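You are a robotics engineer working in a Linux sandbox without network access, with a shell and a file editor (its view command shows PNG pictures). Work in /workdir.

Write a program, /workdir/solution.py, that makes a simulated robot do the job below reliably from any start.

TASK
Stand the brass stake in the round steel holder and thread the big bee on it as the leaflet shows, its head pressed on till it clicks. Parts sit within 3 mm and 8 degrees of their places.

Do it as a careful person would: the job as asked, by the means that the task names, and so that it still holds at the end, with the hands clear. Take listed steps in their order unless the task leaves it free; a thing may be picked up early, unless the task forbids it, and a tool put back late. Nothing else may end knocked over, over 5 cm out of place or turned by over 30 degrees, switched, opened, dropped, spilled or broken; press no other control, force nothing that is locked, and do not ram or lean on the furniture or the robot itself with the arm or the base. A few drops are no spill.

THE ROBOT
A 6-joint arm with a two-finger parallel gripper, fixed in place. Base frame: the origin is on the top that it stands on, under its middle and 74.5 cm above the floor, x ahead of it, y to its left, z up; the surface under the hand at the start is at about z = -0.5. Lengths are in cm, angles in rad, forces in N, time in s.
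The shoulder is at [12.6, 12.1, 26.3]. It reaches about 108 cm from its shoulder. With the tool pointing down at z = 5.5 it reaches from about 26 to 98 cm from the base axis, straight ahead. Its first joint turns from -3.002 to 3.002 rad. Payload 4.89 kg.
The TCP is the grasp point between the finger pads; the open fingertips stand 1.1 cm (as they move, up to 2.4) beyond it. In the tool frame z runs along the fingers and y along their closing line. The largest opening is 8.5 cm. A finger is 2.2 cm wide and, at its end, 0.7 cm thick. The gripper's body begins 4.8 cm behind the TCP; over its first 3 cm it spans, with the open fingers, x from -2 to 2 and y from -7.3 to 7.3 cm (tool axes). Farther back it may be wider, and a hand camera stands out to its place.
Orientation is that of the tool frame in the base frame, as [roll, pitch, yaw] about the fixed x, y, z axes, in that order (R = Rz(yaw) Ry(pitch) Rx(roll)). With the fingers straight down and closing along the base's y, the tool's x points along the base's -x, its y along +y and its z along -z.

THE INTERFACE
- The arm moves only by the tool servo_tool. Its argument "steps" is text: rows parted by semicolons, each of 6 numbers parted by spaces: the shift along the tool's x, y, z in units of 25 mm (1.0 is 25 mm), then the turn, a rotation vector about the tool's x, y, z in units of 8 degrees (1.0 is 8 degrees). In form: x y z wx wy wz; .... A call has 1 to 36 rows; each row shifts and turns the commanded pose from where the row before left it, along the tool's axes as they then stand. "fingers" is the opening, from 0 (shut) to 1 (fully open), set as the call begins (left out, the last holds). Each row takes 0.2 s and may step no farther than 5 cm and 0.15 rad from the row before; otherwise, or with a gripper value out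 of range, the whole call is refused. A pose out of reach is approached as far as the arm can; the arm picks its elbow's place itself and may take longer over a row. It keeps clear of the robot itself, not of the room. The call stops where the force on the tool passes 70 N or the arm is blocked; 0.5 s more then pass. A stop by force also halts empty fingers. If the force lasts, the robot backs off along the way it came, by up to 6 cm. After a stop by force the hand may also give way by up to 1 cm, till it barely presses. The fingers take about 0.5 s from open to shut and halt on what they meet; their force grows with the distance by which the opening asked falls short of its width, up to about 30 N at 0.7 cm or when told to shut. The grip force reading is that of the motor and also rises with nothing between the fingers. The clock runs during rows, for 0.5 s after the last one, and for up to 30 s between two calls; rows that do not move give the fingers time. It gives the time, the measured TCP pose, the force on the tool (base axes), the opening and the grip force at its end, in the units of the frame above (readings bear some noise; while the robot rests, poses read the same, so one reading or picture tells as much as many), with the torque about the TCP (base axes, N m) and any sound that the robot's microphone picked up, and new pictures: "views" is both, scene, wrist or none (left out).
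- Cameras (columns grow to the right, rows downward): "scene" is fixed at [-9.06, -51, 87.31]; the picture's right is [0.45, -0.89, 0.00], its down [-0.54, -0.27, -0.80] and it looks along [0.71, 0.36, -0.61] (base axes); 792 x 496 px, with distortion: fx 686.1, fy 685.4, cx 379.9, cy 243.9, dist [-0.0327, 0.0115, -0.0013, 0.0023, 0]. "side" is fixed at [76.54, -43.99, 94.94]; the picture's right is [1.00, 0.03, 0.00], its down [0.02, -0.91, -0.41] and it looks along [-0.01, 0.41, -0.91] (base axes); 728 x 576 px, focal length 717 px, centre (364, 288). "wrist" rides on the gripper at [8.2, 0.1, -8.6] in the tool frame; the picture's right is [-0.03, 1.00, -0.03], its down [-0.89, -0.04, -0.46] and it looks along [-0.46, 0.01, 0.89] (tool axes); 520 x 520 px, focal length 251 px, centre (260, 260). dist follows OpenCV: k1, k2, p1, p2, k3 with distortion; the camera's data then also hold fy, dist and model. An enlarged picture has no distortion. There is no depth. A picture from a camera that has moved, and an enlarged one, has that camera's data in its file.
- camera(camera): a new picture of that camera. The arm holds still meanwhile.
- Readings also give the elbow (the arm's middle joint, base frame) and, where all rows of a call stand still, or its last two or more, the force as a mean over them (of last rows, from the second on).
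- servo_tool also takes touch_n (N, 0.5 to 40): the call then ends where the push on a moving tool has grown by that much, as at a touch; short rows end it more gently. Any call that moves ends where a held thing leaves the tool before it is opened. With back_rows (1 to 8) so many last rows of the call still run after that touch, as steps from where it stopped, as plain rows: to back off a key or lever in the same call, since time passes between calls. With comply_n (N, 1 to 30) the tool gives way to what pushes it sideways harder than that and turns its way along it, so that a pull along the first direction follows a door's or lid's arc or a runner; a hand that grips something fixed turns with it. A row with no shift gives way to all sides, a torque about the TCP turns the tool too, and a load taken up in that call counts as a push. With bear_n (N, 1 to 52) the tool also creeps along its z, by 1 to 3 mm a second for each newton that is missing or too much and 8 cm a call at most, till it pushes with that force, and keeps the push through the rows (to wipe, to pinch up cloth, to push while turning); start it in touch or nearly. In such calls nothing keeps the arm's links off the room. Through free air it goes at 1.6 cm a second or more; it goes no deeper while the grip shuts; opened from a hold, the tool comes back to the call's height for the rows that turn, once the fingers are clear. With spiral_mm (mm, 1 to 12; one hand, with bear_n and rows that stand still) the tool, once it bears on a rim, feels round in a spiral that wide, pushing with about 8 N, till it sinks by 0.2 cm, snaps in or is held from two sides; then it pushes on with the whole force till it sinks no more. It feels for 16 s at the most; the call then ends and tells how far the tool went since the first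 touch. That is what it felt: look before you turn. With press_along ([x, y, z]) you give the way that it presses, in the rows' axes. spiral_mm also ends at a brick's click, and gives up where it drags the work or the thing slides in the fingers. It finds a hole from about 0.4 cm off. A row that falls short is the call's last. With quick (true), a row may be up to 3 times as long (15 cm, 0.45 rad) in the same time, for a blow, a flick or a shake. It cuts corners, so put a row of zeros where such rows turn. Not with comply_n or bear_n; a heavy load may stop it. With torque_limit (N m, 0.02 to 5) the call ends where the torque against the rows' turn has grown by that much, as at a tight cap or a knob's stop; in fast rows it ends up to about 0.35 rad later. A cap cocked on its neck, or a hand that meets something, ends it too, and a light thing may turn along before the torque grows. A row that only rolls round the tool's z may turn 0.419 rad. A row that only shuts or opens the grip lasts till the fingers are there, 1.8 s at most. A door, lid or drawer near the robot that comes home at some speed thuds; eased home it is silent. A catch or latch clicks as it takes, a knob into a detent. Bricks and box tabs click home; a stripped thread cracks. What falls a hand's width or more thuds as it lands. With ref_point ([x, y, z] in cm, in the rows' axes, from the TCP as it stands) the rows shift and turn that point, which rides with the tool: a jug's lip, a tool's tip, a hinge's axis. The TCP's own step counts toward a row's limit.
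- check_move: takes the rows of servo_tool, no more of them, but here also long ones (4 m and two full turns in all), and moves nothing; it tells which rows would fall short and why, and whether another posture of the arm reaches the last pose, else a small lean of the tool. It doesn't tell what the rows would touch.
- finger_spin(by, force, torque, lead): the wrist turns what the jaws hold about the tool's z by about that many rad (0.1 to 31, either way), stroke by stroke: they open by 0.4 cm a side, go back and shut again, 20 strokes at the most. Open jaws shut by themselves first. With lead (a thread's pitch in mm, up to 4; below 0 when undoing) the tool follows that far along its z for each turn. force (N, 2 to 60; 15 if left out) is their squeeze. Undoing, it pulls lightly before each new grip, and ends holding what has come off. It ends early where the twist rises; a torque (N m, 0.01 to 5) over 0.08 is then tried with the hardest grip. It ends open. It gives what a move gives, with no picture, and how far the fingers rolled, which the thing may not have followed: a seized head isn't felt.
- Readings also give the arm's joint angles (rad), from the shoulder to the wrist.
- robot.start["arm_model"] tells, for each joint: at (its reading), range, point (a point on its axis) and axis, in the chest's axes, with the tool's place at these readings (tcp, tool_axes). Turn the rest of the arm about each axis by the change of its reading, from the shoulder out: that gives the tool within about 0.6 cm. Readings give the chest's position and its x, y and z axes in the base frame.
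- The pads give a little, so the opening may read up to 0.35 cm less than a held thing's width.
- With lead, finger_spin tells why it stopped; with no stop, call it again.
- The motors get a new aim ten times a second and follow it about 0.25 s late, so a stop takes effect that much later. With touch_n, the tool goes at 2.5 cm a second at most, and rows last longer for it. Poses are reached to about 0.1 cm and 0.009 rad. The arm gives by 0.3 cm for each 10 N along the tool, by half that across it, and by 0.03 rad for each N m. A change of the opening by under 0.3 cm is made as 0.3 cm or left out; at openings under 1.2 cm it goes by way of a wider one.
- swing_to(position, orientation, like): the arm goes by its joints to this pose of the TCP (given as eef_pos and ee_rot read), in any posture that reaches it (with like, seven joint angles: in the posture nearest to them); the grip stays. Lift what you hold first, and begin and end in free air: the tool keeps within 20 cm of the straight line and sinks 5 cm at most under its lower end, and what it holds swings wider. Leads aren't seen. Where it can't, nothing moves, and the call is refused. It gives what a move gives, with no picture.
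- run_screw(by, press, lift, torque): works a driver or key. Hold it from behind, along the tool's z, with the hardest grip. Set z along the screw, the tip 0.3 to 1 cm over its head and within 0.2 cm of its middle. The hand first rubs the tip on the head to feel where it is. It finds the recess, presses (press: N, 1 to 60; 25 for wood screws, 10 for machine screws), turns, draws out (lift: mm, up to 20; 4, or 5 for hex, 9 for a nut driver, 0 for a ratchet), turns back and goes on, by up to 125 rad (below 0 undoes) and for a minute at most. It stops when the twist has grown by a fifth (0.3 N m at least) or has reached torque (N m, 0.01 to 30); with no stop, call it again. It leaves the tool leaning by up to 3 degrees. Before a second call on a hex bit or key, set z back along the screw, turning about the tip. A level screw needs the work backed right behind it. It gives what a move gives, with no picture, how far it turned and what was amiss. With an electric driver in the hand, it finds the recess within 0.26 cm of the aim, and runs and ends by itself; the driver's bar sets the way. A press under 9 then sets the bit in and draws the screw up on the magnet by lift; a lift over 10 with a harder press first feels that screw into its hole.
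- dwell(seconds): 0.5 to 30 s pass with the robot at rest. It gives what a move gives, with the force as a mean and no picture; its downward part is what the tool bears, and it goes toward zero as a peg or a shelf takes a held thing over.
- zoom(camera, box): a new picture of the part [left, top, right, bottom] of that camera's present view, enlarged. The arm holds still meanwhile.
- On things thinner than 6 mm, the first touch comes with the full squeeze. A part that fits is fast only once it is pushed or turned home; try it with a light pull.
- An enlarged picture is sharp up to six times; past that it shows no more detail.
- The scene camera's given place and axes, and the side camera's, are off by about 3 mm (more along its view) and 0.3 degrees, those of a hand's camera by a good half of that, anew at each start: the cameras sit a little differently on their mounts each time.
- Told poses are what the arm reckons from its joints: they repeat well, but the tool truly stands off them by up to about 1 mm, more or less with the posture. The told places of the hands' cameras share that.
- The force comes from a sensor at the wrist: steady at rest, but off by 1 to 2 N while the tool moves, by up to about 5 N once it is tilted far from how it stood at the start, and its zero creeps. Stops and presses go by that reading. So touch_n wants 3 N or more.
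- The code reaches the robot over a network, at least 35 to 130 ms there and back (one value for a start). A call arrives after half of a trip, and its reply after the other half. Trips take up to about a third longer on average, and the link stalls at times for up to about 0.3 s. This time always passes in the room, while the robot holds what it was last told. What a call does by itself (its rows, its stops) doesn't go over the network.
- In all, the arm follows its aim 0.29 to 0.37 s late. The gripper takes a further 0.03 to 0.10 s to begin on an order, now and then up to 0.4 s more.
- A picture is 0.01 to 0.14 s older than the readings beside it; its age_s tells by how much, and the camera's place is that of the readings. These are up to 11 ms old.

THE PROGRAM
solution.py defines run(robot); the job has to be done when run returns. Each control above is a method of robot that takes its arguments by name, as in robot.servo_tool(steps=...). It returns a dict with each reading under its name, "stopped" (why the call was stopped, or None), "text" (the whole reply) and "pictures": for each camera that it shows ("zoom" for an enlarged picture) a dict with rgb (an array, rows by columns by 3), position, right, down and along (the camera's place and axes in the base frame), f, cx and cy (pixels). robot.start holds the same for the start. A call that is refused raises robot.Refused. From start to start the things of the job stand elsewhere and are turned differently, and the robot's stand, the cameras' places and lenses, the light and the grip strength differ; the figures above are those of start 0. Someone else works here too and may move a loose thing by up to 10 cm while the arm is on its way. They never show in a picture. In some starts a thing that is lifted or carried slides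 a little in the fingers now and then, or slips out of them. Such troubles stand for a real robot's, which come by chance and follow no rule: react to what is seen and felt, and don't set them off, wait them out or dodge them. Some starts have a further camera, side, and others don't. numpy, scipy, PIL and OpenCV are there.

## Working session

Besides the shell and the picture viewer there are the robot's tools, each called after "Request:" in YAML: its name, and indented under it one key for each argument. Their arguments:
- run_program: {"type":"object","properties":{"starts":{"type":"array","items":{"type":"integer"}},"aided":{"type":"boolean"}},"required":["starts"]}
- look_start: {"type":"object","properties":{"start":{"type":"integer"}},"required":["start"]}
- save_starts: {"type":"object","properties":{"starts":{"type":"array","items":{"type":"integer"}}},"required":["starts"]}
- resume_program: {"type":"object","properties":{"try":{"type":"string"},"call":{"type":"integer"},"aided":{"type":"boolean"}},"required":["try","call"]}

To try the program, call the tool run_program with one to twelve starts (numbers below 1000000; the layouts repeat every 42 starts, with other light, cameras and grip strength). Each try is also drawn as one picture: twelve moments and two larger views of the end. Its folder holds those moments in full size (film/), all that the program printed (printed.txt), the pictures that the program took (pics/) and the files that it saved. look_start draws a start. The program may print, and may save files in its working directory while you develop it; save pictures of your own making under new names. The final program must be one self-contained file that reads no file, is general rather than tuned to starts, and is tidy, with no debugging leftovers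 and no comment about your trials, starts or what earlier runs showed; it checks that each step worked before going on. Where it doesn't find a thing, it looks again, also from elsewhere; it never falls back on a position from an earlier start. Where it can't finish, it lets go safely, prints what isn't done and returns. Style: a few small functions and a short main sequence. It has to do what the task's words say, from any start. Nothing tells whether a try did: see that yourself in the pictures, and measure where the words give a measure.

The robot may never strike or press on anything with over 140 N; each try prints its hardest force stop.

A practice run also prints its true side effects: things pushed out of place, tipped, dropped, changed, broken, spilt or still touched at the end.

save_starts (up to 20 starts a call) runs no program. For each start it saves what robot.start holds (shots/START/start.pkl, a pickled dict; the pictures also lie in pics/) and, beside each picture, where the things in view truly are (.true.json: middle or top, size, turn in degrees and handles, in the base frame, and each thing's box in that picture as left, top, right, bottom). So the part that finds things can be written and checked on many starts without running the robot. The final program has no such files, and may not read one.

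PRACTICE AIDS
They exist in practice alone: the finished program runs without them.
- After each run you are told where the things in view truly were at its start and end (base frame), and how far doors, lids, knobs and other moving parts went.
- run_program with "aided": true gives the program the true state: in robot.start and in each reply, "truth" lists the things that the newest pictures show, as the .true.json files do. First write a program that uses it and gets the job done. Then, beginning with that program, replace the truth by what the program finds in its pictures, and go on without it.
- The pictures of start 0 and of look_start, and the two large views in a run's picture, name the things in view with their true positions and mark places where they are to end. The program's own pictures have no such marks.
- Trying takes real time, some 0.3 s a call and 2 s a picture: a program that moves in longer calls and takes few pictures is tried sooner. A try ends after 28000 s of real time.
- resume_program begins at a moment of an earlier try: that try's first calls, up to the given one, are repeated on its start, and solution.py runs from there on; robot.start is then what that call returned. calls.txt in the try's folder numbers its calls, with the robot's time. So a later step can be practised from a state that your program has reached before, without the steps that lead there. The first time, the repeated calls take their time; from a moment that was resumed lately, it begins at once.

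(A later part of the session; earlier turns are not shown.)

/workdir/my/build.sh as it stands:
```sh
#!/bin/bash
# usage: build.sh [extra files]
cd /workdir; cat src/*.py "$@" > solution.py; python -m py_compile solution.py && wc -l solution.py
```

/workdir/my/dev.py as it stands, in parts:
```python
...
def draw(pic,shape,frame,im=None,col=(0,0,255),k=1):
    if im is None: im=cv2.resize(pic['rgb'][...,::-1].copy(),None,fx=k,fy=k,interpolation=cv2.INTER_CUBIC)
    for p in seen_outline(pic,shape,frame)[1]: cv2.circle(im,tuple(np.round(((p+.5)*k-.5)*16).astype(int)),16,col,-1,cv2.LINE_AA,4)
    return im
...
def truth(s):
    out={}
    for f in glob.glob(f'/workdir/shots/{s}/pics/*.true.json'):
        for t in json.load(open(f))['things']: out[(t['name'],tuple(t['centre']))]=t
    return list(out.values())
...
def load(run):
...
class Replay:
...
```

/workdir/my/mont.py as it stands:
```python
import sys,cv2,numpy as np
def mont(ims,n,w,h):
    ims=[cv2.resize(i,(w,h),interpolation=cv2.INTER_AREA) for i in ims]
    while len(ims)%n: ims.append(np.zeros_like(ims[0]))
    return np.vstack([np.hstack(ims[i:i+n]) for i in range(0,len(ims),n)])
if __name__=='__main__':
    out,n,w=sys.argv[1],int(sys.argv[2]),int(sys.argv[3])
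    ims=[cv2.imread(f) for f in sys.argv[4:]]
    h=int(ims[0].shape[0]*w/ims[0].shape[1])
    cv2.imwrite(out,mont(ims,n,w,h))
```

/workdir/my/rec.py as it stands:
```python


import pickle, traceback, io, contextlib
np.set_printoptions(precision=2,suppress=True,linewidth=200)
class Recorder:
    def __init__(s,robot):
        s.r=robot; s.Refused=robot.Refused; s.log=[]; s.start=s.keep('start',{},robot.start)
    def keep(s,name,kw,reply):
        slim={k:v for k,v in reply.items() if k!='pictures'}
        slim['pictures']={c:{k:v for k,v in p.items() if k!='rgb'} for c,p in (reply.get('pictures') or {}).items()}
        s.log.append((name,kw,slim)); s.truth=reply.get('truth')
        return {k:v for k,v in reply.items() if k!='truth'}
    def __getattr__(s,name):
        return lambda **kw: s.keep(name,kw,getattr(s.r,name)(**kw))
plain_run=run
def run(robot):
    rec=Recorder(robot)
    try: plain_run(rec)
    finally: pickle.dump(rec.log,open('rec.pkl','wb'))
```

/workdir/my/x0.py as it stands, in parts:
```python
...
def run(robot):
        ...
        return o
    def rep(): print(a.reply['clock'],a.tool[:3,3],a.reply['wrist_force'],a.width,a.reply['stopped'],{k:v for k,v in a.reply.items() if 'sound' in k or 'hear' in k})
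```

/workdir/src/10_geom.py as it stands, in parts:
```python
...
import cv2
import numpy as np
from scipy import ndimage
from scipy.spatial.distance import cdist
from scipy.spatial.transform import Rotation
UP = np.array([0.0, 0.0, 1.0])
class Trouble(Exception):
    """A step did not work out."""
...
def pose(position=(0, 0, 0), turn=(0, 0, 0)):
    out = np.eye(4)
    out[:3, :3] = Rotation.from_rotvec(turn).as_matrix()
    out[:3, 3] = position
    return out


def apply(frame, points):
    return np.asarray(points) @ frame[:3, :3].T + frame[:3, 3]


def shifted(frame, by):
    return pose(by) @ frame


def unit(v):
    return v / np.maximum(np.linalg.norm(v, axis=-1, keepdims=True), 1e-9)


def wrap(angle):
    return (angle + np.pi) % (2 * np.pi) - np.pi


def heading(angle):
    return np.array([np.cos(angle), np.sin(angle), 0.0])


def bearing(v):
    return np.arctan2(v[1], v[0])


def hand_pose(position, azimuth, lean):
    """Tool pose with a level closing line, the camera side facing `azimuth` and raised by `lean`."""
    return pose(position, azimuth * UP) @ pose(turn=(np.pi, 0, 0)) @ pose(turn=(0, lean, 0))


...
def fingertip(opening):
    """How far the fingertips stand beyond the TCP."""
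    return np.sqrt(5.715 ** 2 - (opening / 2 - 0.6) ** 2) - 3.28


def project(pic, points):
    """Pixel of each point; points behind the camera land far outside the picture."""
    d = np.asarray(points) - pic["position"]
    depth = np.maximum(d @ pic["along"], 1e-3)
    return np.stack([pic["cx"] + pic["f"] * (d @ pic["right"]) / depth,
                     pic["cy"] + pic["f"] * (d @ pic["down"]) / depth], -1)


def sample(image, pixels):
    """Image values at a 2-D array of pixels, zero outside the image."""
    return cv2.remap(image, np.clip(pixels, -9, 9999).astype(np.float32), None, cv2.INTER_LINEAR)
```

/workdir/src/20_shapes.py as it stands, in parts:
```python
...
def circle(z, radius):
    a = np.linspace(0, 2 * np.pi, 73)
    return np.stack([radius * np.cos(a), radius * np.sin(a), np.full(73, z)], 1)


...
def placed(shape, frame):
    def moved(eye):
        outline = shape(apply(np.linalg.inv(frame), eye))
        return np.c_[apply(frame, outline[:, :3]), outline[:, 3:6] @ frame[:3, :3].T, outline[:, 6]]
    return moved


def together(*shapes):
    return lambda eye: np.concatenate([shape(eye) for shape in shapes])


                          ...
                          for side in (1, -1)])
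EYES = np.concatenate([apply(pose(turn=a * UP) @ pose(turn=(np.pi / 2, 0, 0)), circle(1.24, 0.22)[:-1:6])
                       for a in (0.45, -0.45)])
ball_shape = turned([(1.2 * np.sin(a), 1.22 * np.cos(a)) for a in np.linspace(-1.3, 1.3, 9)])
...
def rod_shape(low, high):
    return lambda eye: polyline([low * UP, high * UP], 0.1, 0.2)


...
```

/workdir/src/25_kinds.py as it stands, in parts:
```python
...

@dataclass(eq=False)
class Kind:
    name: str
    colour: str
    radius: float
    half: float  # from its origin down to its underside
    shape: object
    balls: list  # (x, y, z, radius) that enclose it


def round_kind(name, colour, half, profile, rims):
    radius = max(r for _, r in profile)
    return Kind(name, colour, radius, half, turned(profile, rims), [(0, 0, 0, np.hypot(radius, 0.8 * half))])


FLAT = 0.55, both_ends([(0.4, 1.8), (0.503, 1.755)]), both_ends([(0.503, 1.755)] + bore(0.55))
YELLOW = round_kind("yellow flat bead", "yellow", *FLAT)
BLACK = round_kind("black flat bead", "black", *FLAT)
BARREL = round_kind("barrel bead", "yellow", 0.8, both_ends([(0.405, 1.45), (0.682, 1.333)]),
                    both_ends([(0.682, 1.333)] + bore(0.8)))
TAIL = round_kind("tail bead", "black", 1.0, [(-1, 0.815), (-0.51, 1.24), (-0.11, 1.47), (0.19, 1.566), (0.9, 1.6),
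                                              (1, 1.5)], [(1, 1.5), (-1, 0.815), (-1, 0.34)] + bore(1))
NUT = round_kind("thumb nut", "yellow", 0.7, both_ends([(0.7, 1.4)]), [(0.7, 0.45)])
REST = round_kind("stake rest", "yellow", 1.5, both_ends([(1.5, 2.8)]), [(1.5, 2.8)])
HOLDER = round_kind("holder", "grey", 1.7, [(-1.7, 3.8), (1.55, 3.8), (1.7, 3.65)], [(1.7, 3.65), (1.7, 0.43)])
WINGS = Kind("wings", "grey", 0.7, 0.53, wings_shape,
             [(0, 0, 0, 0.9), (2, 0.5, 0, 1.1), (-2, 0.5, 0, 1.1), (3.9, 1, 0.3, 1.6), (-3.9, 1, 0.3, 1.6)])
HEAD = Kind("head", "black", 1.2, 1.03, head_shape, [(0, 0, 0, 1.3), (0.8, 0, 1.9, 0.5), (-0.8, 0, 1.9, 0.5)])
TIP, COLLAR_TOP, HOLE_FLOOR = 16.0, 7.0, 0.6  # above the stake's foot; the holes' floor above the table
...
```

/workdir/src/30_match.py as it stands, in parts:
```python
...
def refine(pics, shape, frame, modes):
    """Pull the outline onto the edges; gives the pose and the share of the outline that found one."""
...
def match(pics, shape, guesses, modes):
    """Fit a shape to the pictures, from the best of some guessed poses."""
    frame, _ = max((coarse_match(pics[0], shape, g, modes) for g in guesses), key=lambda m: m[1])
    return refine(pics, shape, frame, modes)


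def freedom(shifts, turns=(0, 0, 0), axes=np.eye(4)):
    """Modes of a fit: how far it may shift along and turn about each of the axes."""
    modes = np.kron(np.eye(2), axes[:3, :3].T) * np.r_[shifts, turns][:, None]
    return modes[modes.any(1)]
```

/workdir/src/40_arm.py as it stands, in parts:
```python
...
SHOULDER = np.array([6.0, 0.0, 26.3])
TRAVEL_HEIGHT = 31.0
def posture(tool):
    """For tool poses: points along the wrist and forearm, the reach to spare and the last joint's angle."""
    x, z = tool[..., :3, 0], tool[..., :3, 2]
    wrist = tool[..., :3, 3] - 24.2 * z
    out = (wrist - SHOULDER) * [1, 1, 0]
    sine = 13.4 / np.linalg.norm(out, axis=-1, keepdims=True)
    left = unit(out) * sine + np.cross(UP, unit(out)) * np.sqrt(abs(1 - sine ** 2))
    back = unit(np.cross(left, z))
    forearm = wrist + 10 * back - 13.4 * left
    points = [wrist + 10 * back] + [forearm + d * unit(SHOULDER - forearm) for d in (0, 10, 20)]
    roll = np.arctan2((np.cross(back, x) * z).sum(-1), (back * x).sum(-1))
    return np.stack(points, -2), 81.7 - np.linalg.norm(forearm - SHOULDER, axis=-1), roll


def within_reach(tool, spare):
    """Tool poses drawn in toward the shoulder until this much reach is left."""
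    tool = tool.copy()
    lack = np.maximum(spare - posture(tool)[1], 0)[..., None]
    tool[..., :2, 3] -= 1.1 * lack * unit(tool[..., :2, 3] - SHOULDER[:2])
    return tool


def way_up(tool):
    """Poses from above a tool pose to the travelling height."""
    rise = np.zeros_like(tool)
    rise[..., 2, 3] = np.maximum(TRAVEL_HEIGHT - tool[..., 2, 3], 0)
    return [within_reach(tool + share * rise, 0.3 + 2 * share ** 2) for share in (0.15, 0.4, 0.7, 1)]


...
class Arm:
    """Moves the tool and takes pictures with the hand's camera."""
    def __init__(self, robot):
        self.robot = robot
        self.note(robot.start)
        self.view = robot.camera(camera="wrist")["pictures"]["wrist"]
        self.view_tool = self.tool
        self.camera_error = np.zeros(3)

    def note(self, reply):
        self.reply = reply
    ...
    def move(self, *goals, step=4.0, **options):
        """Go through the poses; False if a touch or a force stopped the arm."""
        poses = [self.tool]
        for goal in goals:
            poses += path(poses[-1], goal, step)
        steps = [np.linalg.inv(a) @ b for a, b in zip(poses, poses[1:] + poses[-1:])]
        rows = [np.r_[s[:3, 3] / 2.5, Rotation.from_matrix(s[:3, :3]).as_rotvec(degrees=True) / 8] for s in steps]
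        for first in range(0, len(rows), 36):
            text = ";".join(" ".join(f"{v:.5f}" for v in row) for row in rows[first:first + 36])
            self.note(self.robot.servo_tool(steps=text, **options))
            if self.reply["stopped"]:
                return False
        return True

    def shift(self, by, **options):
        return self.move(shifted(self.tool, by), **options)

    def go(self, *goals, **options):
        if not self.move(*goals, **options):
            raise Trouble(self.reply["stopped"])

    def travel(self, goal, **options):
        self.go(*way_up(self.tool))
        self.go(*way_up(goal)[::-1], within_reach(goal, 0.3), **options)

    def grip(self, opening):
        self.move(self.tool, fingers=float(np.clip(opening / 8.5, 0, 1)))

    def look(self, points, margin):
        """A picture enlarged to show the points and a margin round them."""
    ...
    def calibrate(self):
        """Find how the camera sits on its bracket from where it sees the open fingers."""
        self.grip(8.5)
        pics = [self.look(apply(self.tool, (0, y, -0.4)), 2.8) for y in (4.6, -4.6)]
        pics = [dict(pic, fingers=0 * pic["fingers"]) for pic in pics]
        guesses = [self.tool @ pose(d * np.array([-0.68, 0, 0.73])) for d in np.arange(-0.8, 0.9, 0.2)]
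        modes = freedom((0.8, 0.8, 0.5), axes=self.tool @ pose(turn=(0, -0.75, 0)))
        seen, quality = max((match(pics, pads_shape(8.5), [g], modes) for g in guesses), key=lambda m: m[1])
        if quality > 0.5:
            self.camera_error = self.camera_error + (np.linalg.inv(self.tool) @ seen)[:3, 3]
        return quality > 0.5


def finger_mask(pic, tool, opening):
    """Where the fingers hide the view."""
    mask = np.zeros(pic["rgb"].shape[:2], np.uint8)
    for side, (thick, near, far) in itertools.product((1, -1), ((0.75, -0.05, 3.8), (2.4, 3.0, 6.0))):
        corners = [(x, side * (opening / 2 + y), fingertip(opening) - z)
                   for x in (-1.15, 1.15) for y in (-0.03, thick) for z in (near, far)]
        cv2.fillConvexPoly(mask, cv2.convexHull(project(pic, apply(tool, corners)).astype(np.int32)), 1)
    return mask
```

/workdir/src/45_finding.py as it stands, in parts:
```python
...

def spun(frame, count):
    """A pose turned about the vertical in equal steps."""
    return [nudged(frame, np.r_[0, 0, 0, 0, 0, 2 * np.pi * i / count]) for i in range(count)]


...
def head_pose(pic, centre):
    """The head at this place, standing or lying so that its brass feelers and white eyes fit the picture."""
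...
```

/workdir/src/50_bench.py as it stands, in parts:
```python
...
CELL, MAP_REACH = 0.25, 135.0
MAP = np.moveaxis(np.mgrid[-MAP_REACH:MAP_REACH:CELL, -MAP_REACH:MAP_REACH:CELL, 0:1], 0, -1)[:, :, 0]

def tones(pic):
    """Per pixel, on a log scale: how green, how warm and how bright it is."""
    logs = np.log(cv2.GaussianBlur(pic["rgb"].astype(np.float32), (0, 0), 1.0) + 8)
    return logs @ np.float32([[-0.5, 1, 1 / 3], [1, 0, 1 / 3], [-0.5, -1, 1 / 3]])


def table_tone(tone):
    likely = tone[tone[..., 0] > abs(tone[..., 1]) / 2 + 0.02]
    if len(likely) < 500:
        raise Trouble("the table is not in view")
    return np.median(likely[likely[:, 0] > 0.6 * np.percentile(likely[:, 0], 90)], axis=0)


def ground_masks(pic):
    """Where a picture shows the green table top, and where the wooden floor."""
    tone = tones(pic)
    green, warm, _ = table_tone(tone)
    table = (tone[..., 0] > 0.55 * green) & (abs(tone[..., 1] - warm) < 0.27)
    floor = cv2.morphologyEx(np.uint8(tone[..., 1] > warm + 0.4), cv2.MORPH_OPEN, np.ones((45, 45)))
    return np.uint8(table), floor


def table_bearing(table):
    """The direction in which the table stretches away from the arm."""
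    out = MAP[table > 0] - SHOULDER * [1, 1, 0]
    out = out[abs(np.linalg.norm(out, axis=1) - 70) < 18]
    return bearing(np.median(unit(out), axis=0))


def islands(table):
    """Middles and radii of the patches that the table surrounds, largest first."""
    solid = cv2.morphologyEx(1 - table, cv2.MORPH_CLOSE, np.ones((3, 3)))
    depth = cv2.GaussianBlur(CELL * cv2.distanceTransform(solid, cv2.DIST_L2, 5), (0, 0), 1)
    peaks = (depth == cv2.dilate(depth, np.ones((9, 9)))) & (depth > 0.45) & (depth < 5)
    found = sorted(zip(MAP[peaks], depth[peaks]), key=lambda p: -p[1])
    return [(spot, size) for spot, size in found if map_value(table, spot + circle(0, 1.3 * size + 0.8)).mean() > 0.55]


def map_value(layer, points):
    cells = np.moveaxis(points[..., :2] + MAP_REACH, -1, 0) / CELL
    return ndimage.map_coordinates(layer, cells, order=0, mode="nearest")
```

```bash
cd /workdir && python - <<'E'
p='src/20_shapes.py';s=open(p).read()
s=s.replace("pose(turn=(np.pi / 2, 0, 0)), circle(1.24, 0.22)","pose(turn=(1.35, 0, 0)), circle(1.21, 0.165)").replace("(0.45, -0.45)","(0.39, -0.39)")
open(p,'w').write(s)
p='src/25_kinds.py';s=open(p).read()
s=s.replace('    colour: str\n','    warm: bool  # yellow, brass or wood rather than black or grey\n').replace('colour','warm').replace('"yellow",','True,').replace('"black",','False,').replace('"grey",','False,')
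s=s.replace('''def round_kind''','''@dataclass(eq=False)
class Thing:
    kind: Kind
    frame: np.ndarray
    quality: float = 1.0

    def balls(self):
        balls = np.array(self.kind.balls)
        return np.c_[apply(self.frame, balls[:, :3]), balls[:, 3]]


def round_kind''')
open(p,'w').write(s)
p='src/50_bench.py';s=open(p).read()
a=s.index('def tones');b=s.index('def table_bearing')
colour=s[a:b];s=s[:a]+s[b:]
a=s.index('    return [(spot, size) for');b=s.index('def map_value')
s=s[:a]+'''    return [(spot, size) for spot, size in found if surrounded(table, spot, 1.3 * size + 0.8)]


def surrounded(table, spot, radius):
    return map_value(table, spot + circle(0, radius)).mean() > 0.55


'''+s[b:]+'''def signed_distance(free):
    return CELL * (cv2.distanceTransform(free, cv2.DIST_L2, 5) - cv2.distanceTransform(1 - free, cv2.DIST_L2, 5))


class Bench:
    """What is known of the table: its height, the things on it and the room between the rest."""

    def __init__(self, arm):
        self.arm = arm
        self.height = -0.5
        scene = arm.robot.camera(camera="scene")["pictures"]["scene"]
        self.bearing = table_bearing(self.from_above(scene, ground_masks(scene)[0]))
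        self.things, self.room = [], None
        self.variations = itertools.cycle([(0, 0), (-7, -5), (3, 3)])

    def from_above(self, pic, mask, level=0.0):
        return sample(mask, project(pic, MAP + (self.height + level) * UP))

    def survey(self):
        """Look over the table from a few places, other ones each time."""
        self.things, free = [], 0
        more, aside = next(self.variations)
        for ahead, left, farthest in ((52, 0, 62), (70, -3, 80), (84, -8, 115), (84, 6, 115)):
            place = apply(pose((SHOULDER[0], 0, TRAVEL_HEIGHT), self.bearing * UP), (ahead + more, left + aside, 0))
            self.arm.travel(hand_pose(place, self.bearing + np.pi, -0.15))
            self.arm.calibrate()
            pic = self.arm.look(place, 100)
            table, floor = ground_masks(pic)
            free = free | self.from_above(pic, table | floor)
            self.tone = table_tone(tones(pic))
            self.identify(self.from_above(pic, table, 1.0), ahead + more - 12, farthest)
        for x, y, _, radius in self.balls():
            free[np.hypot(MAP[..., 0] - x, MAP[..., 1] - y) < radius + 1] = 1
        self.room = signed_distance(cv2.morphologyEx(free, cv2.MORPH_CLOSE, np.ones((5, 5))))

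    def identify(self, table, nearest, farthest):
        for spot, size in islands(table):
            balls = self.balls()
            known = (cdist([spot[:2]], balls[:, :2]) < balls[:, 3]).any()
            if known or not nearest < np.linalg.norm((spot - SHOULDER)[:2]) < farthest:
                continue
            spot = spot + self.height * UP
            thing = recognise(self.arm.look(spot + UP, 9), spot, size, self.tone)
            if thing and surrounded(table, thing.frame[:3, 3], thing.kind.radius + 1.2):
                self.things.append(thing)

    def balls(self, but=()):
        return np.concatenate([np.zeros((0, 4))] + [t.balls() for t in self.things if t not in but])

    def find(self, kind):
        for _ in range(3):
            if any(t.kind is kind for t in self.things):
                return max((t for t in self.things if t.kind is kind), key=lambda t: t.quality)
            self.survey()
        raise Trouble(f"the {kind.name} is not to be found")


'''
open(p,'w').write(s)
p='src/45_finding.py';s=open(p).read()
s=s.replace('def spun',colour+'def spun',1)+'''def is_warm(pic, centre, radius, table):
    rings = centre + np.array([circle(0, share * radius) for share in (0.4, 0.55, 0.7)])
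    return np.median(sample(tones(pic), project(pic, rings))[..., 1]) > table[1] + 0.4


def locate(pic, kind, guesses, spread):
    """Fit a thing that rests on the table, within `spread` of one of the guessed poses."""
    if kind is HEAD:
        ball, _ = match([pic], ball_shape, guesses, freedom(spread))
        frame = head_pose(pic, ball[:3, 3])
        modes = np.r_[freedom(spread, (0, 0, 0.1)), freedom((0, 0, 0), (0, 0, 0.2), frame)]
        return Thing(kind, *refine([pic], head_shape, frame, modes))
    return Thing(kind, *match([pic], kind.shape, guesses, freedom(spread, (0, 0, 0.15 * (kind is WINGS)))))


def resting_poses(kind, spot):
    """How a thing may lie if a patch of it shows at this spot of the table."""
    upright = pose(spot + kind.half * UP)
    if kind is WINGS:
        return [frame @ pose((x, -0.9, 0)) for frame in spun(upright, 30) for x in (3.7, -3.7)]
    return [upright]


def recognise(pic, spot, size, table):
    """The thing that best explains a patch on the table, if any does."""
    warm = is_warm(pic, spot + UP, size, table)
    kinds = [k for k in (YELLOW, BLACK, BARREL, TAIL, WINGS, HEAD, NUT, REST, HOLDER)
             if k.warm == warm and abs(max(k.radius, 1.2) - size) < 0.9]
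    found = [locate(pic, k, resting_poses(k, spot), (0.45, 0.45, 0.4) if k is WINGS else (1.3, 1.3, 0.4)) for k in kinds]
    return max((t for t in found if t.quality > 0.35), key=lambda t: t.quality, default=None)


'''
s=s.replace("return np.uint8(table), floor","return np.uint8(table), cv2.dilate(floor, np.ones((7, 7)))")
open(p,'w').write(s)
E
cd my && cat > t5.py <<'E'
from dev import *
for s in (2,5,7,10,12,14,23,35):
    L=load(f'013_start{s}');T=truth(s);tz=np.mean([t['centre'][2]-t['size'][2]/2 for t in T if any(k in t['name'] for k in('bead','holder','nut'))]);o=[];t0=time.time();Z=[]
    for n,k,r in L:
        if n!='zoom':continue
        p=r['pictures']['zoom']
        if k['box']==[0,0,520,520]:
            ref=table_tone(tones(p));tb=sample(ground_masks(p)[0],project(p,MAP+.5*UP));I=islands(tb);continue
        if k['box'][2]-k['box'][0]>105 and abs(k['box'][1]-290)<45 and abs(k['box'][0]+k['box'][2]-520)>120: continue
        try: spot,size=min(I,key=lambda i:np.linalg.norm(project(p,i[0]+.5*UP)-260))
        except NameError: continue
        if np.linalg.norm(project(p,spot+.5*UP)-260)>30: continue
        t=recognise(p,spot-.5*UP,size,ref)
        if t and surrounded(tb,t.frame[:3,3],t.kind.radius+1.2): Z.append(t.frame[2,3]-t.kind.half-tz);o.append('%s %d %.2f'%(t.kind.name[:4],100*t.quality,Z[-1]))
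    print(s,'%.0fs'%(time.time()-t0),'%.2f'%np.median(Z),sorted(o))
E
python t5.py; python t6.py 2>&1 | grep -v -i gimbal | tail -6
```

```text
2 6s 0.15 ['barr 85 0.17', 'blac 75 0.05', 'head 86 -0.21', 'hold 79 0.20', 'stak 93 0.09', 'tail 67 0.14', 'thum 66 -0.29', 'thum 70 -0.02', 'wing 86 0.20', 'wing 87 0.18', 'yell 93 0.26', 'yell 95 0.24']
5 5s 0.08 ['barr 89 0.17', 'blac 79 0.04', 'head 75 -0.11', 'hold 68 0.08', 'stak 79 0.01', 'tail 62 -0.09', 'thum 70 -0.06', 'thum 73 0.12', 'wing 82 0.09', 'wing 84 0.08', 'yell 82 0.23', 'yell 91 0.19']
7 4s -0.09 ['barr 92 -0.06', 'blac 64 -0.07', 'head 72 -0.28', 'hold 73 -0.01', 'stak 95 -0.14', 'tail 54 -0.02', 'thum 67 -0.33', 'thum 78 -0.20', 'wing 89 -0.13', 'wing 90 -0.12', 'yell 93 -0.02', 'yell 94 0.03']
10 3s -0.04 ['barr 90 0.11', 'blac 41 -0.32', 'head 63 -0.46', 'hold 61 -0.03', 'stak 77 -0.06', 'tail 71 -0.17', 'thum 71 -0.32', 'thum 72 -0.18', 'wing 64 0.08', 'wing 66 0.08', 'yell 81 0.18', 'yell 84 0.08']
12 4s 0.01 ['barr 88 0.21', 'blac 56 -0.40', 'head 67 -1.17', 'hold 59 0.08', 'stak 94 -0.02', 'tail 65 -0.29', 'thum 64 -0.54', 'thum 69 -0.60', 'wing 66 0.03', 'wing 84 0.05', 'yell 91 0.21', 'yell 92 0.13']
14 5s 0.06 ['barr 94 0.13', 'blac 82 0.10', 'head 86 -0.14', 'hold 85 0.13', 'stak 84 0.01', 'tail 68 0.02', 'thum 69 0.10', 'thum 78 -0.11', 'wing 66 0.01', 'wing 67 0.04', 'yell 82 0.08', 'yell 91 0.11']
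23 4s 0.23 ['barr 91 0.27', 'blac 47 0.21', 'head 69 -0.22', 'hold 49 1.08', 'stak 77 0.04', 'tail 63 0.11', 'thum 67 0.32', 'thum 69 0.29', 'wing 85 0.06', 'wing 88 0.06', 'yell 91 0.30', 'yell 92 0.26']
35 5s -0.26 ['barr 94 -0.19', 'blac 72 -0.44', 'head 76 -0.91', 'hold 59 -0.18', 'stak 95 -0.28', 'tail 65 -0.42', 'thum 69 -0.64', 'thum 70 -0.60', 'wing 86 -0.24', 'wing 87 -0.25', 'yell 91 -0.20', 'yell 94 -0.22']
0.53 0.76 [-0.165  0.414  0.064] 0 [0. 0. 0.] 0.09s
0.51 0.71 [-0.514  0.111  0.136] 0 [2. 0. 0.] 0.07s
0.57 0.59 [-0.326 -0.322  0.112] 0 [1. 0. 0.] 0.08s
0.53 0.64 [-0.217 -0.286  0.173] 0 [2. 0. 0.] 0.08s
0.85 0.68 [-0.136  0.121 -0.069] 0 [1. 0. 0.] 0.09s
0.51 0.74 [-0.064 -0.071  0.185] -157 [-157.   90.   -1.] 0.09s
```

```bash
cd /workdir && python - <<'E'
p='src/40_arm.py';s=open(p).read()
s=s.replace('''    points = [wrist + 10 * back] + [forearm + d * unit(SHOULDER - forearm) for d in (0, 10, 20)]
''','''    inward = (SHOULDER - forearm) / 81.7
    stretch = np.linalg.norm(inward, axis=-1)
    to_elbow = inward + np.cross(left, unit(inward)) * np.sqrt(np.maximum(1 - stretch ** 2, 0))[..., None]
    points = [wrist + 10 * back] + [forearm + d * to_elbow for d in (0, 9, 18)]
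''').replace("81.7 - np.linalg.norm(forearm - SHOULDER, axis=-1), roll","81.7 * (1 - stretch), roll")
s=s.replace('''        self.camera_error = np.zeros(3)
''','''        self.camera_error = np.zeros(3)
        self.held = None  # the thing in the fingers, its pose in the tool frame
''').replace('''        self.grip(8.5)
''','''        if self.camera_error.any():
            return
        self.grip(8.5)
''').replace('''self.camera_error = self.camera_error + (np.linalg.inv(self.tool) @ seen)[:3, 3]
        return quality > 0.5
''','''self.camera_error = (inv(self.tool) @ seen)[:3, 3]
''').replace('''            if self.reply["stopped"]:
''','''            if self.held and self.width < self.held.kind.radius:
                name, self.held = self.held.kind.name, None
                raise Trouble(f"the {name} slipped out of the fingers")
            if self.reply["stopped"]:
''')
s=s.replace('''def finger_mask''','''def hand_balls(opening):
    """Balls that enclose the hand, in the tool frame; the six at the fingers' ends come first."""
    y, z = opening / 2, fingertip(opening)
    finger = [(0.6, y + 0.35, z - 0.5, 0.55), (-0.6, y + 0.35, z - 0.5, 0.55), (0, y + 0.6, z - 2.4, 1.2),
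              (0, y + 1.6, z - 4.8, 1.6), (0, 4 + 0.3 * y, -6.5, 2.1)]
    body = [(0, 0, -7, 3), (0, 0, -11, 4.2), (0, 0, -16, 4.5), (0, 0, -21, 5), (0, 0, -26, 6),
            (8, 0, -8.8, 3.2), (5.5, 0, -12, 2.6)]
    return np.array([(x, side * y, z, r) for x, y, z, r in finger for side in (1, -1)] + body)


def finger_mask''')
open(p,'w').write(s)
p='src/50_bench.py';s=open(p).read()
s=s.replace("self.things, self.room = [], None","self.things, self.built = [], []\n        self.room = self.tone = None")
s=s.replace('''            balls = self.balls()
''','''            balls = self.balls(but=self.built)
''').replace("for t in self.things if t not in but","for t in self.things + self.built if t not in but")
s=s.replace('''            thing = recognise(self.arm.look(spot + UP, 9), spot, size, self.tone)
            if thing and surrounded(table, thing.frame[:3, 3], thing.kind.radius + 1.2):
                self.things.append(thing)
''','''            pic = self.arm.look(spot + UP, 9)
            thing = recognise(pic, spot, size, self.tone)
            if thing and surrounded(table, thing.frame[:3, 3], thing.kind.radius + 1.2):
                self.things += [thing] + stake_standing_in(pic, thing)
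''')
s=s.replace('''    def find(self''','''    def clearance(self, tools, opening, but):
        """Per tool pose, the least gap between the robot and what stands on the table."""
        hand, others = hand_balls(opening), self.balls(but)
        points = hand[:, :3] @ tools[:, :3, :3].transpose(0, 2, 1) + tools[:, None, :3, 3]
        points = np.concatenate([points, posture(tools)[0]], 1)
        radii = np.r_[hand[:, 3], 6.5, 6.5, 5, 5]
        above = points[..., 2] - radii - self.height
        # What was not recognised counts as 5 cm high and as rising inward like a leaflet's face.
        unknown = map_value(self.room, points) - radii + np.where(above > 5, above / 2 + 0.4 * radii, 0)
        known = (cdist(points.reshape(-1, 3), others[:, :3]) - others[:, 3]).min(1).reshape(above.shape) - radii
        return np.c_[unknown, known, above[:, 6:]].min(1)

    def look_again(self, thing):
        """Measure a thing's pose from close by."""
        frame = shifted(thing.frame, (self.height + rest_height(thing) - thing.frame[2, 3]) * UP)
        pic = self.arm.look(thing.balls()[:, :3], thing.balls()[:, 3].max() + 1.3)
        seen = locate(pic, thing.kind, [frame], (1, 1, 0))
        if seen.quality < 0.35:
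            raise Trouble(f"the {thing.kind.name} is no longer where it was seen")
        thing.frame = seen.frame

    def find(self''')
open(p,'w').write(s)
p='src/45_finding.py';s=open(p).read()
s=s.replace('''    return max((t for t in found if t.quality > 0.35), key=lambda t: t.quality, default=None)
''','''    found = [t for t in found if t.quality > 0.35 and abs(t.frame[2, 3] - rest_height(t) - spot[2]) < 2]
    return max(found, key=lambda t: t.quality, default=None)


def rest_height(thing):
    return thing.kind.radius if thing.lies() else thing.kind.half


def socket_of(base):
    """Pose of a stake that stands upright in the rest or the holder."""
    return pose(base.frame[:3, 3] + (HOLE_FLOOR - base.kind.half) * UP)


SWAY = np.r_[freedom((0, 0, 0), (0.075, 0.075, 0)), freedom((0.1, 0.1, 0.2))]


def stake_standing_in(pic, base):
    if base.kind not in (REST, HOLDER):
        return []
    stake = Thing(STAKE, *match([pic], stake_top_shape, [socket_of(base)], SWAY))
    return [stake] if stake.quality > 0.35 else []
''')
open(p,'w').write(s)
p='src/25_kinds.py';s=open(p).read()
s=s.replace('''    def balls(self):''','''    def lies(self):
        return abs(self.frame[2, 2]) < 0.7

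    def balls(self):''')
a=s.index('STAKE = ')
s=s[:a]+'''stake_top_shape = together(collar_shape, rod_shape(COLLAR_TOP + 0.2, TIP - 0.6), tip_shape)
STAKE = Kind("stake", True, 0.2, 0.0,
             together(stake_top_shape, rod_shape(0.6, 4.6), placed(point_shape, pose(turn=(np.pi, 0, 0)))),
             [(0, 0, z, 0.9) for z in np.arange(0.5, TIP, 1.5)])


'''
open(p,'w').write(s)
import glob
for p in glob.glob('src/*.py'):
    s=open(p).read().replace('np.linalg.inv(','inv(')
    if '10_' in p: s=s.replace("import numpy as np\n","import numpy as np\nfrom numpy.linalg import inv, norm\n")
    open(p,'w').write(s.replace('np.linalg.norm(','norm('))
E
cat > src/60_plan.py <<'E'
# ---------------------------------------------------------------- choosing grasps

LEANS = np.radians([-70, -60, -50, -40, -30, -20, -10, 0, 10, 20, 25, 30, 35, 40, 45, 50, 55, 60])
TURNS = np.radians(np.arange(0, 360, 10))


def opening_for(kind):
    return 2 * kind.radius + 1.5


def grasp_pose(thing, turn, lean):
    """Tool pose that takes a thing from a side, with the pads' lower corners just above the table."""
    kind, frame = thing.kind, thing.frame
    if kind is STAKE and not thing.lies():
        return frame @ hand_pose((TIP - 1.5) * UP, turn, lean)
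    sin, cos = np.sin(abs(lean) + 1e-6), np.cos(lean)
    height = rest_height(thing) - 0.13
    ahead = min(height * (cos / sin - sin / cos) / 2, (1.1 - height * sin) / cos)
    if thing.lies() and kind is HEAD:
        ahead = max(ahead, 2.2 * cos - 1.1)  # once it is upright, the pads must not reach below it
    across, depth = ahead * cos + height * sin - 1.1, height * cos - ahead * sin
    facing = bearing(frame[:3, 2 if thing.lies() else 0])
    return (hand_pose(frame[:3, 3], facing + turn, lean)
            @ pose((-np.sign(lean) * across, 0, depth - fingertip(2 * kind.radius))))


def square_turns(thing):
    """The sides from which the fingers close squarely on a thing."""
    if thing.lies() or thing.kind is WINGS:
        return [0, np.pi]
    return [np.pi / 2, -np.pi / 2] if thing.kind is HEAD else TURNS


def rating(bench, tools, opening, but):
    """How good tool poses are to work at and to rise from; minus infinity where they will not do."""
    gap = np.min([bench.clearance(t, opening, but) for t in [tools] + way_up(tools)], axis=0)
    _, spare, roll = posture(tools)
    lean = np.arccos(np.clip(-tools[:, 2, 2], -1, 1))
    score = (3 * np.minimum(gap - 1, 0) + 0.5 * np.minimum(spare - 2.5, 0) - lean ** 2
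             + 0.5 * np.minimum(tools[:, 2, 0], 0) - 0.05 * abs(roll))
    return np.where((gap > 0) & (spare > 0.4) & (abs(roll) < 2.93) & (lean < 1.45) & (abs(tools[:, 2, 1]) < 0.1),
                    score, -np.inf)


def best_grasps(bench, thing, places, turns=None, but=()):
    """For each place that a thing might be taken to: the best score, and its turn and lean."""
    turns = square_turns(thing) if turns is None else turns
    opening = opening_for(thing.kind)
    ways = np.array([(turn, lean) for lean in LEANS for turn in turns])
    picks = np.array([grasp_pose(thing, *way) for way in ways])
    scores = rating(bench, picks, opening, [thing]).reshape(len(LEANS), -1)
    scores -= 4 * abs(wrap(np.subtract.outer(turns, square_turns(thing)))).min(1)
    best = (np.argsort(scores)[:, -2:] + len(turns) * np.arange(len(LEANS))[:, None]).ravel()
    puts = np.array(places)[:, None] @ inv(thing.frame) @ picks[best]
    total = scores.ravel()[best] + rating(bench, puts.reshape(-1, 4, 4), opening, [thing, *but]).reshape(len(places), -1)
    return total.max(1), ways[best[total.argmax(1)]]


E
cat > src/70_steps.py <<'E'
# ---------------------------------------------------------------- steps

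def socket(bench):
    """The frame along whose z the next part goes: the stake, or the hole that the stake goes in."""
    return bench.built[0].frame if bench.built else socket_of(bench.find(HOLDER))


def stack_top(bench):
    return COLLAR_TOP + sum(2 * t.kind.half for t in bench.built)


def levels(bench, kind):
    """Heights in the socket at which a part enters, is let go, and sits."""
    if kind is STAKE:
        return 2 * HOLDER.half - HOLE_FLOOR, 0.1, 0.0
    seat = TIP if kind is HEAD else stack_top(bench) + kind.half
    return TIP + kind.half, max(seat + 0.15, TIP - 5.5), seat


def slots(bench, kind):
    return [socket(bench) @ pose(levels(bench, kind)[1] * UP, turn * UP) for turn in TURNS]


def stereo(arm, points, margin):
    """Two pictures of some points, taken past the fingers on either side."""
    start, pics = arm.tool, []
    for side in (4, -4):
        away = start[:3, :3] @ (-2.4, side, -1.8)
        arm.go(within_reach(shifted(start, (away[0], away[1], max(away[2], 0.5))), 0.4))
        pics.append(arm.look(points, margin))
    return pics


def sight_stake(bench, stake, top=None):
    """Measure how the stake stands, and how the topmost part sits on it."""
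    points, shape = apply(stake.frame, [COLLAR_TOP * UP, TIP * UP]), stake_top_shape
    if top:
        level = TIP if top.kind is HEAD else stack_top(bench) - top.kind.half
        on_stake = pose(level * UP, bearing(top.frame[:3, 0]) * UP)
        points = np.r_[points[1:], Thing(top.kind, stake.frame @ on_stake).balls()[:, :3]]
        shape = placed(hub_shape if top.kind is WINGS else top.kind.shape, on_stake)
        if top.kind is not HEAD:
            shape = together(shape, rod_shape(stack_top(bench), TIP - 0.3), tip_shape)
    pics = stereo(bench.arm, points, 2.6)
    frame, quality = match(pics, shape, [stake.frame], SWAY)
    if quality < 0.35 or abs(frame[2, 3] - HOLE_FLOOR - bench.height) > 0.5:
        raise Trouble(f"the {top.kind.name if top else 'stake'} is not seen in its place")
    stake.frame = frame
    if top:
        top.frame = frame @ on_stake
        if top.kind is WINGS:
            wobble = freedom((0.05, 0.05, 0.05), (0.1, 0.1, 0.3), top.frame)[::-1]
            top.frame, _ = match(pics, wings_shape, [top.frame], wobble)


def pick(bench, thing, way):
    """Take hold of a thing and lift it."""
    arm, kind = bench.arm, thing.kind
    square = abs(wrap(way[0] - np.array(square_turns(thing)))).min() < 0.01
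    arm.travel(shifted(grasp_pose(thing, *way), 5 * UP), fingers=(opening_for(kind) + 2 * (not square)) / 8.5)
    if kind is STAKE and not thing.lies():
        sight_stake(bench, thing)
        bench.height = thing.frame[2, 3] - HOLE_FLOOR
    else:
        bench.look_again(thing)
    goal = grasp_pose(thing, *way)
    arm.go(shifted(goal, (5 if kind is STAKE else 3.5) * UP))
    if not arm.move(goal, touch_n=5) and norm((arm.tool - goal)[:3, 3]) > 0.25:
        raise Trouble(f"the fingers met something on their way to the {kind.name}")
    arm.grip(0)
    if not -0.3 < arm.width - 2 * kind.radius < (0.3 if square else 2):
        arm.grip(opening_for(kind))
        raise Trouble(f"the fingers missed the {kind.name}")
    bench.things.remove(thing)
    arm.held = Thing(kind, inv(arm.tool) @ thing.frame)
    arm.go(shifted(arm.tool, 3.5 * (UP if thing.lies() else thing.frame[:3, 2] * thing.frame[2, 2])), step=1.0)


def sight_held(arm):
    """Measure how the held part sits in the fingers."""
    kind, frame = arm.held.kind, arm.tool @ arm.held.frame
    pic = arm.look(Thing(kind, frame).balls()[:, :3], 2.5)
    pivot = arm.tool if kind is STAKE else shifted(arm.tool, (frame - arm.tool)[:3, 3])
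    modes = freedom((0.6, 0.15, 0), (0, 0.25, 0), pivot)[[0, 2, 1]]
    modes = np.r_[modes, freedom((0, 0, 0), (0.02, 0, 0.02), pivot), freedom((0, 0, 0), (0, 0, 0.2 * (kind in (WINGS, HEAD))), frame)]
    seen, quality = match([pic], placed(kind.shape, inv(pivot) @ frame), [pivot], modes)
    if quality > 0.4:
        arm.held.frame = inv(arm.tool) @ seen @ inv(pivot) @ frame


def release(arm):
    """Let go of the held thing and rise from it; gives the thing where it was left."""
    thing, arm.held = Thing(arm.held.kind, arm.tool @ arm.held.frame), None
    arm.grip(arm.width + 1.5)
    return thing


def holding(bench, level, turn):
    """The tool pose that has the held part at this height in the socket."""
    return socket(bench) @ pose(level * UP, turn * UP) @ inv(bench.arm.held.frame)


def held_level(bench):
    return (inv(socket(bench)) @ bench.arm.tool @ bench.arm.held.frame)[2, 3]


def press(bench):
    """Push the held head down bit by bit; True once it has clicked."""
    arm, down = bench.arm, -socket(bench)[:3, 2]
    unloaded, clicked = arm.reply["wrist_force"][2], False
    for _ in range(30):
        arm.shift(0.15 * down)
        push = arm.reply["wrist_force"][2] - unloaded
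        clicked = clicked or any(word in str(arm.reply.get("heard")) for word in ("snap", "click"))
        if push > (10 if clicked else 40) or held_level(bench) < TIP - 0.5:
            break
    arm.shift(-0.02 * push * down)
    return clicked


def insert(bench, turn):
    """Bring the held part over the socket and lower it into its place."""
    arm, kind = bench.arm, bench.arm.held.kind
    entry, depth, _ = levels(bench, kind)
    arm.travel(holding(bench, entry + 1.5, turn))
    for attempt in range(5):
        if bench.built:
            sight_stake(bench, bench.built[0], *bench.built[1:][-1:])
        else:
            bench.look_again(bench.find(HOLDER))
        sight_held(arm)
        aside = 0.2 * heading(2.1 * attempt) * (attempt > 1)
        arm.go(holding(bench, entry + 1.5, turn), shifted(holding(bench, entry + 0.4, turn), aside))
        arm.move(shifted(holding(bench, depth, turn), aside), touch_n=4)
        if press(bench) if kind is HEAD else held_level(bench) < entry - 1.2:
            return
        arm.go(holding(bench, entry + 1.5, turn))
    raise Trouble(f"the {kind.name} does not go into its place")


def choose(bench, kind):
    """The thing to take, the way to grasp it and its turn in the socket."""
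    thing = bench.find(kind)
    turns, places = TURNS, slots(bench, kind)
    if kind is HEAD:
        turns = [bearing(t.frame[:3, 0]) for t in bench.built if t.kind is WINGS]
        places = [places[0] @ pose(turn=turns[0] * UP)]
    scores, ways = best_grasps(bench, thing, places, but=bench.built)
    if kind is WINGS:
        later, _ = best_grasps(bench, bench.find(HEAD), slots(bench, HEAD), but=bench.built)
        scores += np.maximum(ndimage.minimum_filter1d(later, 3, mode="wrap"), -10)
    if scores.max() == -np.inf:
        raise Trouble(f"the {kind.name} cannot be reached")
    return thing, ways[scores.argmax()], turns[scores.argmax()]


def mount(bench, kind):
    """Fetch the next part, put it in its place and see that it sits there."""
    arm = bench.arm
    thing, way, turn = choose(bench, kind)
    pick(bench, thing, way)
    insert(bench, turn)
    clear = holding(bench, levels(bench, kind)[0] + 2, turn)
    thing = release(arm)
    arm.go(clear)
    bench.built.append(Thing(STAKE, socket(bench)) if kind is STAKE else thing)
    sight_stake(bench, bench.built[0], *bench.built[1:][-1:])


def run(robot):
    bench = Bench(Arm(robot))
    bench.survey()
    bench.height = np.median([t.frame[2, 3] - rest_height(t) for t in bench.things])
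    for kind in (STAKE, TAIL, YELLOW, BLACK, YELLOW, WINGS, BARREL, HEAD):
        for attempt in range(3):
            try:
                mount(bench, kind)
                break
            except Trouble as trouble:
                print(trouble)
                if bench.arm.held or "its place" in str(trouble) or attempt == 2:
                    return
                bench.survey()
    bench.arm.go(*way_up(bench.arm.tool))
E
my/build.sh my/rec.py
```

```text
945 solution.py
```

Request:
run_program:
  starts: [1,3]
  aided: true

```text
start 1: the program ran to its end; ended at 291 s after 238 calls; force stops 0; side effects: none; picture: runs/014_start1/film.png
truly, at the start (base frame, cm): round steel holder middle [74.0, -5.9, 1.3], turned 64.0 degrees; brass stake middle [80.8, -14.4, 8.2], turned 6.0 degrees; tapered tail bead middle [97.7, -13.7, 0.6], turned 137.0 degrees; flat bead middle [88.1, -23.5, 0.2], turned 120.0 degrees; flat bead middle [61.2, 3.4, 0.2], turned -90.0 degrees; flat bead middle [60.3, -4.7, 0.2], turned 84.0 degrees; pair of large wings middle [57.0, -16.5, 0.2], turned -19.0 degrees; barrel bead middle [90.5, -5.6, 0.4], turned -137.0 degrees; bee head middle [68.9, -22.0, 0.8], turned -13.0 degrees; cutter leaflet middle [37.3, 25.5, 12.9], turned -12.0 degrees; can strip middle [43.2, 7.3, 0.9], turned -1.0 degrees; strip rest middle [43.2, 7.3, 0.2], turned -1.0 degrees; bee leaflet middle [83.6, 13.7, 12.9], turned -13.0 degrees; thumb nut middle [54.0, -3.1, 0.3], turned 61.0 degrees
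truly, at the end (base frame, cm): round steel holder middle [74.0, -5.9, 1.3], turned 64.0 degrees; brass stake middle [74.2, -6.0, 8.2], turned 6.0 degrees; tapered tail bead middle [74.3, -6.0, 8.2], turned 19.0 degrees; flat bead middle [74.3, -6.0, 9.8], turned -136.0 degrees; flat bead middle [74.3, -6.1, 10.9], turned -55.0 degrees; flat bead middle [74.4, -6.1, 12.0], turned 84.0 degrees; pair of large wings middle [57.0, -16.5, 0.2], turned -19.0 degrees; barrel bead middle [90.5, -5.6, 0.4], turned -137.0 degrees; bee head middle [68.9, -22.0, 0.8], turned -13.0 degrees; wooden stake rest middle [80.9, -14.3, 1.1], turned -39.0 degrees; bee leaflet middle [83.6, 13.7, 12.9], turned -13.0 degrees
the tail bead slipped out of the fingers
the wings cannot be reached
the wings cannot be reached
the wings cannot be reached

start 3: the program ran to its end; ended at 237 s after 196 calls; force stops 0; side effects: none; picture: runs/014_start3/film.png
truly, at the start (base frame, cm): round steel holder middle [60.8, 0.9, 1.5], turned -84.0 degrees; brass stake middle [84.5, 24.3, 8.4], turned -19.0 degrees; tapered tail bead middle [75.8, 23.4, 0.8], turned 83.0 degrees; flat bead middle [67.7, 19.0, 0.3], turned -30.0 degrees; flat bead middle [58.6, 29.4, 0.3], turned 140.0 degrees; flat bead middle [69.5, 25.3, 0.3], turned 41.0 degrees; pair of large wings middle [74.3, 11.2, 0.4], turned -3.0 degrees; barrel bead middle [89.8, 21.3, 0.6], turned -6.0 degrees; bee head middle [53.4, 23.8, 1.0], turned 154.0 degrees; thumb nut middle [59.5, 13.8, 0.5], turned 48.0 degrees; thumb nut middle [56.7, 9.1, 0.5], turned 97.0 degrees; cutter die middle [40.1, 13.0, 2.3], turned 2.0 degrees; can strip middle [37.9, 23.2, 1.0], turned 3.0 degrees; strip rest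 middle [37.9, 23.2, 0.4], turned 3.0 degrees; guide plate middle [43.8, 1.2, 0.5], turned 21.0 degrees; cutter leaflet middle [29.9, 37.9, 13.0], turned 7.0 degrees
truly, at the end (base frame, cm): round steel holder middle [60.8, 0.9, 1.5], turned -84.0 degrees; brass stake middle [61.0, 0.8, 8.4], turned -42.0 degrees; tapered tail bead middle [61.1, 0.8, 8.4], turned 67.0 degrees; flat bead middle [61.2, 0.8, 12.1], turned -49.0 degrees; flat bead middle [61.2, 0.8, 11.0], turned 110.0 degrees; flat bead middle [61.1, 0.8, 9.9], turned 19.0 degrees; pair of large wings middle [74.3, 11.2, 0.4], turned -3.0 degrees; barrel bead middle [89.8, 21.3, 0.6], turned -6.0 degrees; bee head middle [53.4, 23.8, 1.0], turned 154.0 degrees; bee leaflet middle [84.8, 44.4, 13.0], turned 7.0 degrees; wooden stake rest middle [84.5, 24.0, 1.3], turned 13.0 degrees; thumb nut middle [59.5, 13.8, 0.5], turned 48.0 degrees
the wings cannot be reached
the wings cannot be reached
the wings cannot be reached
```

```bash
cd /workdir/my && cat > rp.py <<'E'
"""replay: rp.py RUN [from_call to_call] -> fits overlay in a.png"""
import dev,sys,inspect,warnings
warnings.simplefilter('ignore')
from dev import *
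fits=[];benches=[];R=None
_refine=dev.refine
def refine2(pics,shape,frame,modes):
    F,q=_refine(pics,shape,frame,modes)
    st=[];f=sys._getframe(1)
    while f and len(st)<6: st.append(f.f_code.co_name);f=f.f_back
    fits.append(dict(i=R.i,who=[s for s in st if s not in('match','locate','<listcomp>','<genexpr>')][0],pics=[{k:v for k,v in p.items() if isinstance(k,str)} for p in pics],shape=shape,F=F,q=q,truth=R.truth,G=frame));return F,q
dev.refine=refine2
_init=dev.Bench.__init__
def init2(s,*a): benches.append(s);_init(s,*a)
dev.Bench.__init__=init2
def replay(name,upto=None):
    global R
    fits.clear();R=Replay(name)
    if upto: R.L=R.L[:upto+1]
    try: dev.run(R)
    except Replay.End as e: print('replay ended',e)
    return R
def showmap(b,f='b.png'):
    im=np.dstack([np.uint8(np.where(b.room>0,200,np.clip(120+8*b.room,0,255)))]*3)
    for x,y,z,r in b.balls(): cv2.circle(im,(int((y+MAP_REACH)/CELL),int((x+MAP_REACH)/CELL)),int(r/CELL),(0,0,255),1)
    c=(SHOULDER+70*heading(b.bearing)+MAP_REACH)/CELL
    return cv2.getRectSubPix(im,(420,420),(c[1],c[0]))
if __name__=='__main__':
    lo,hi=(int(sys.argv[2]),int(sys.argv[3])) if len(sys.argv)>2 else (0,9999)
    replay(sys.argv[1],hi);ims=[]
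    for f in fits:
        if lo<=f['i']<=hi and (f['who'] not in('recognise','calibrate') or 'all' in sys.argv):
            for p in f['pics']:
                im=draw(p,f['shape'],f['F']);cv2.putText(im,'%d %s %.2f'%(f['i'],f['who'],f['q']),(5,30),0,1,(255,0,0),2);ims.append(im)
    n=8 if len(ims)>15 else 5 if len(ims)>4 else len(ims);w=min(1900//n,400)
    cv2.imwrite('a.png',mont(ims,n,w,w));cv2.imwrite('b.png',showmap(benches[-1]))
E
time python rp.py 014_start1; grep -c . ../runs/014_start1/calls.txt
```

```text
the tail bead slipped out of the fingers
the wings cannot be reached
the wings cannot be reached
the wings cannot be reached
238
real	0m24.987s
user	0m30.275s
sys	0m0.907s
```

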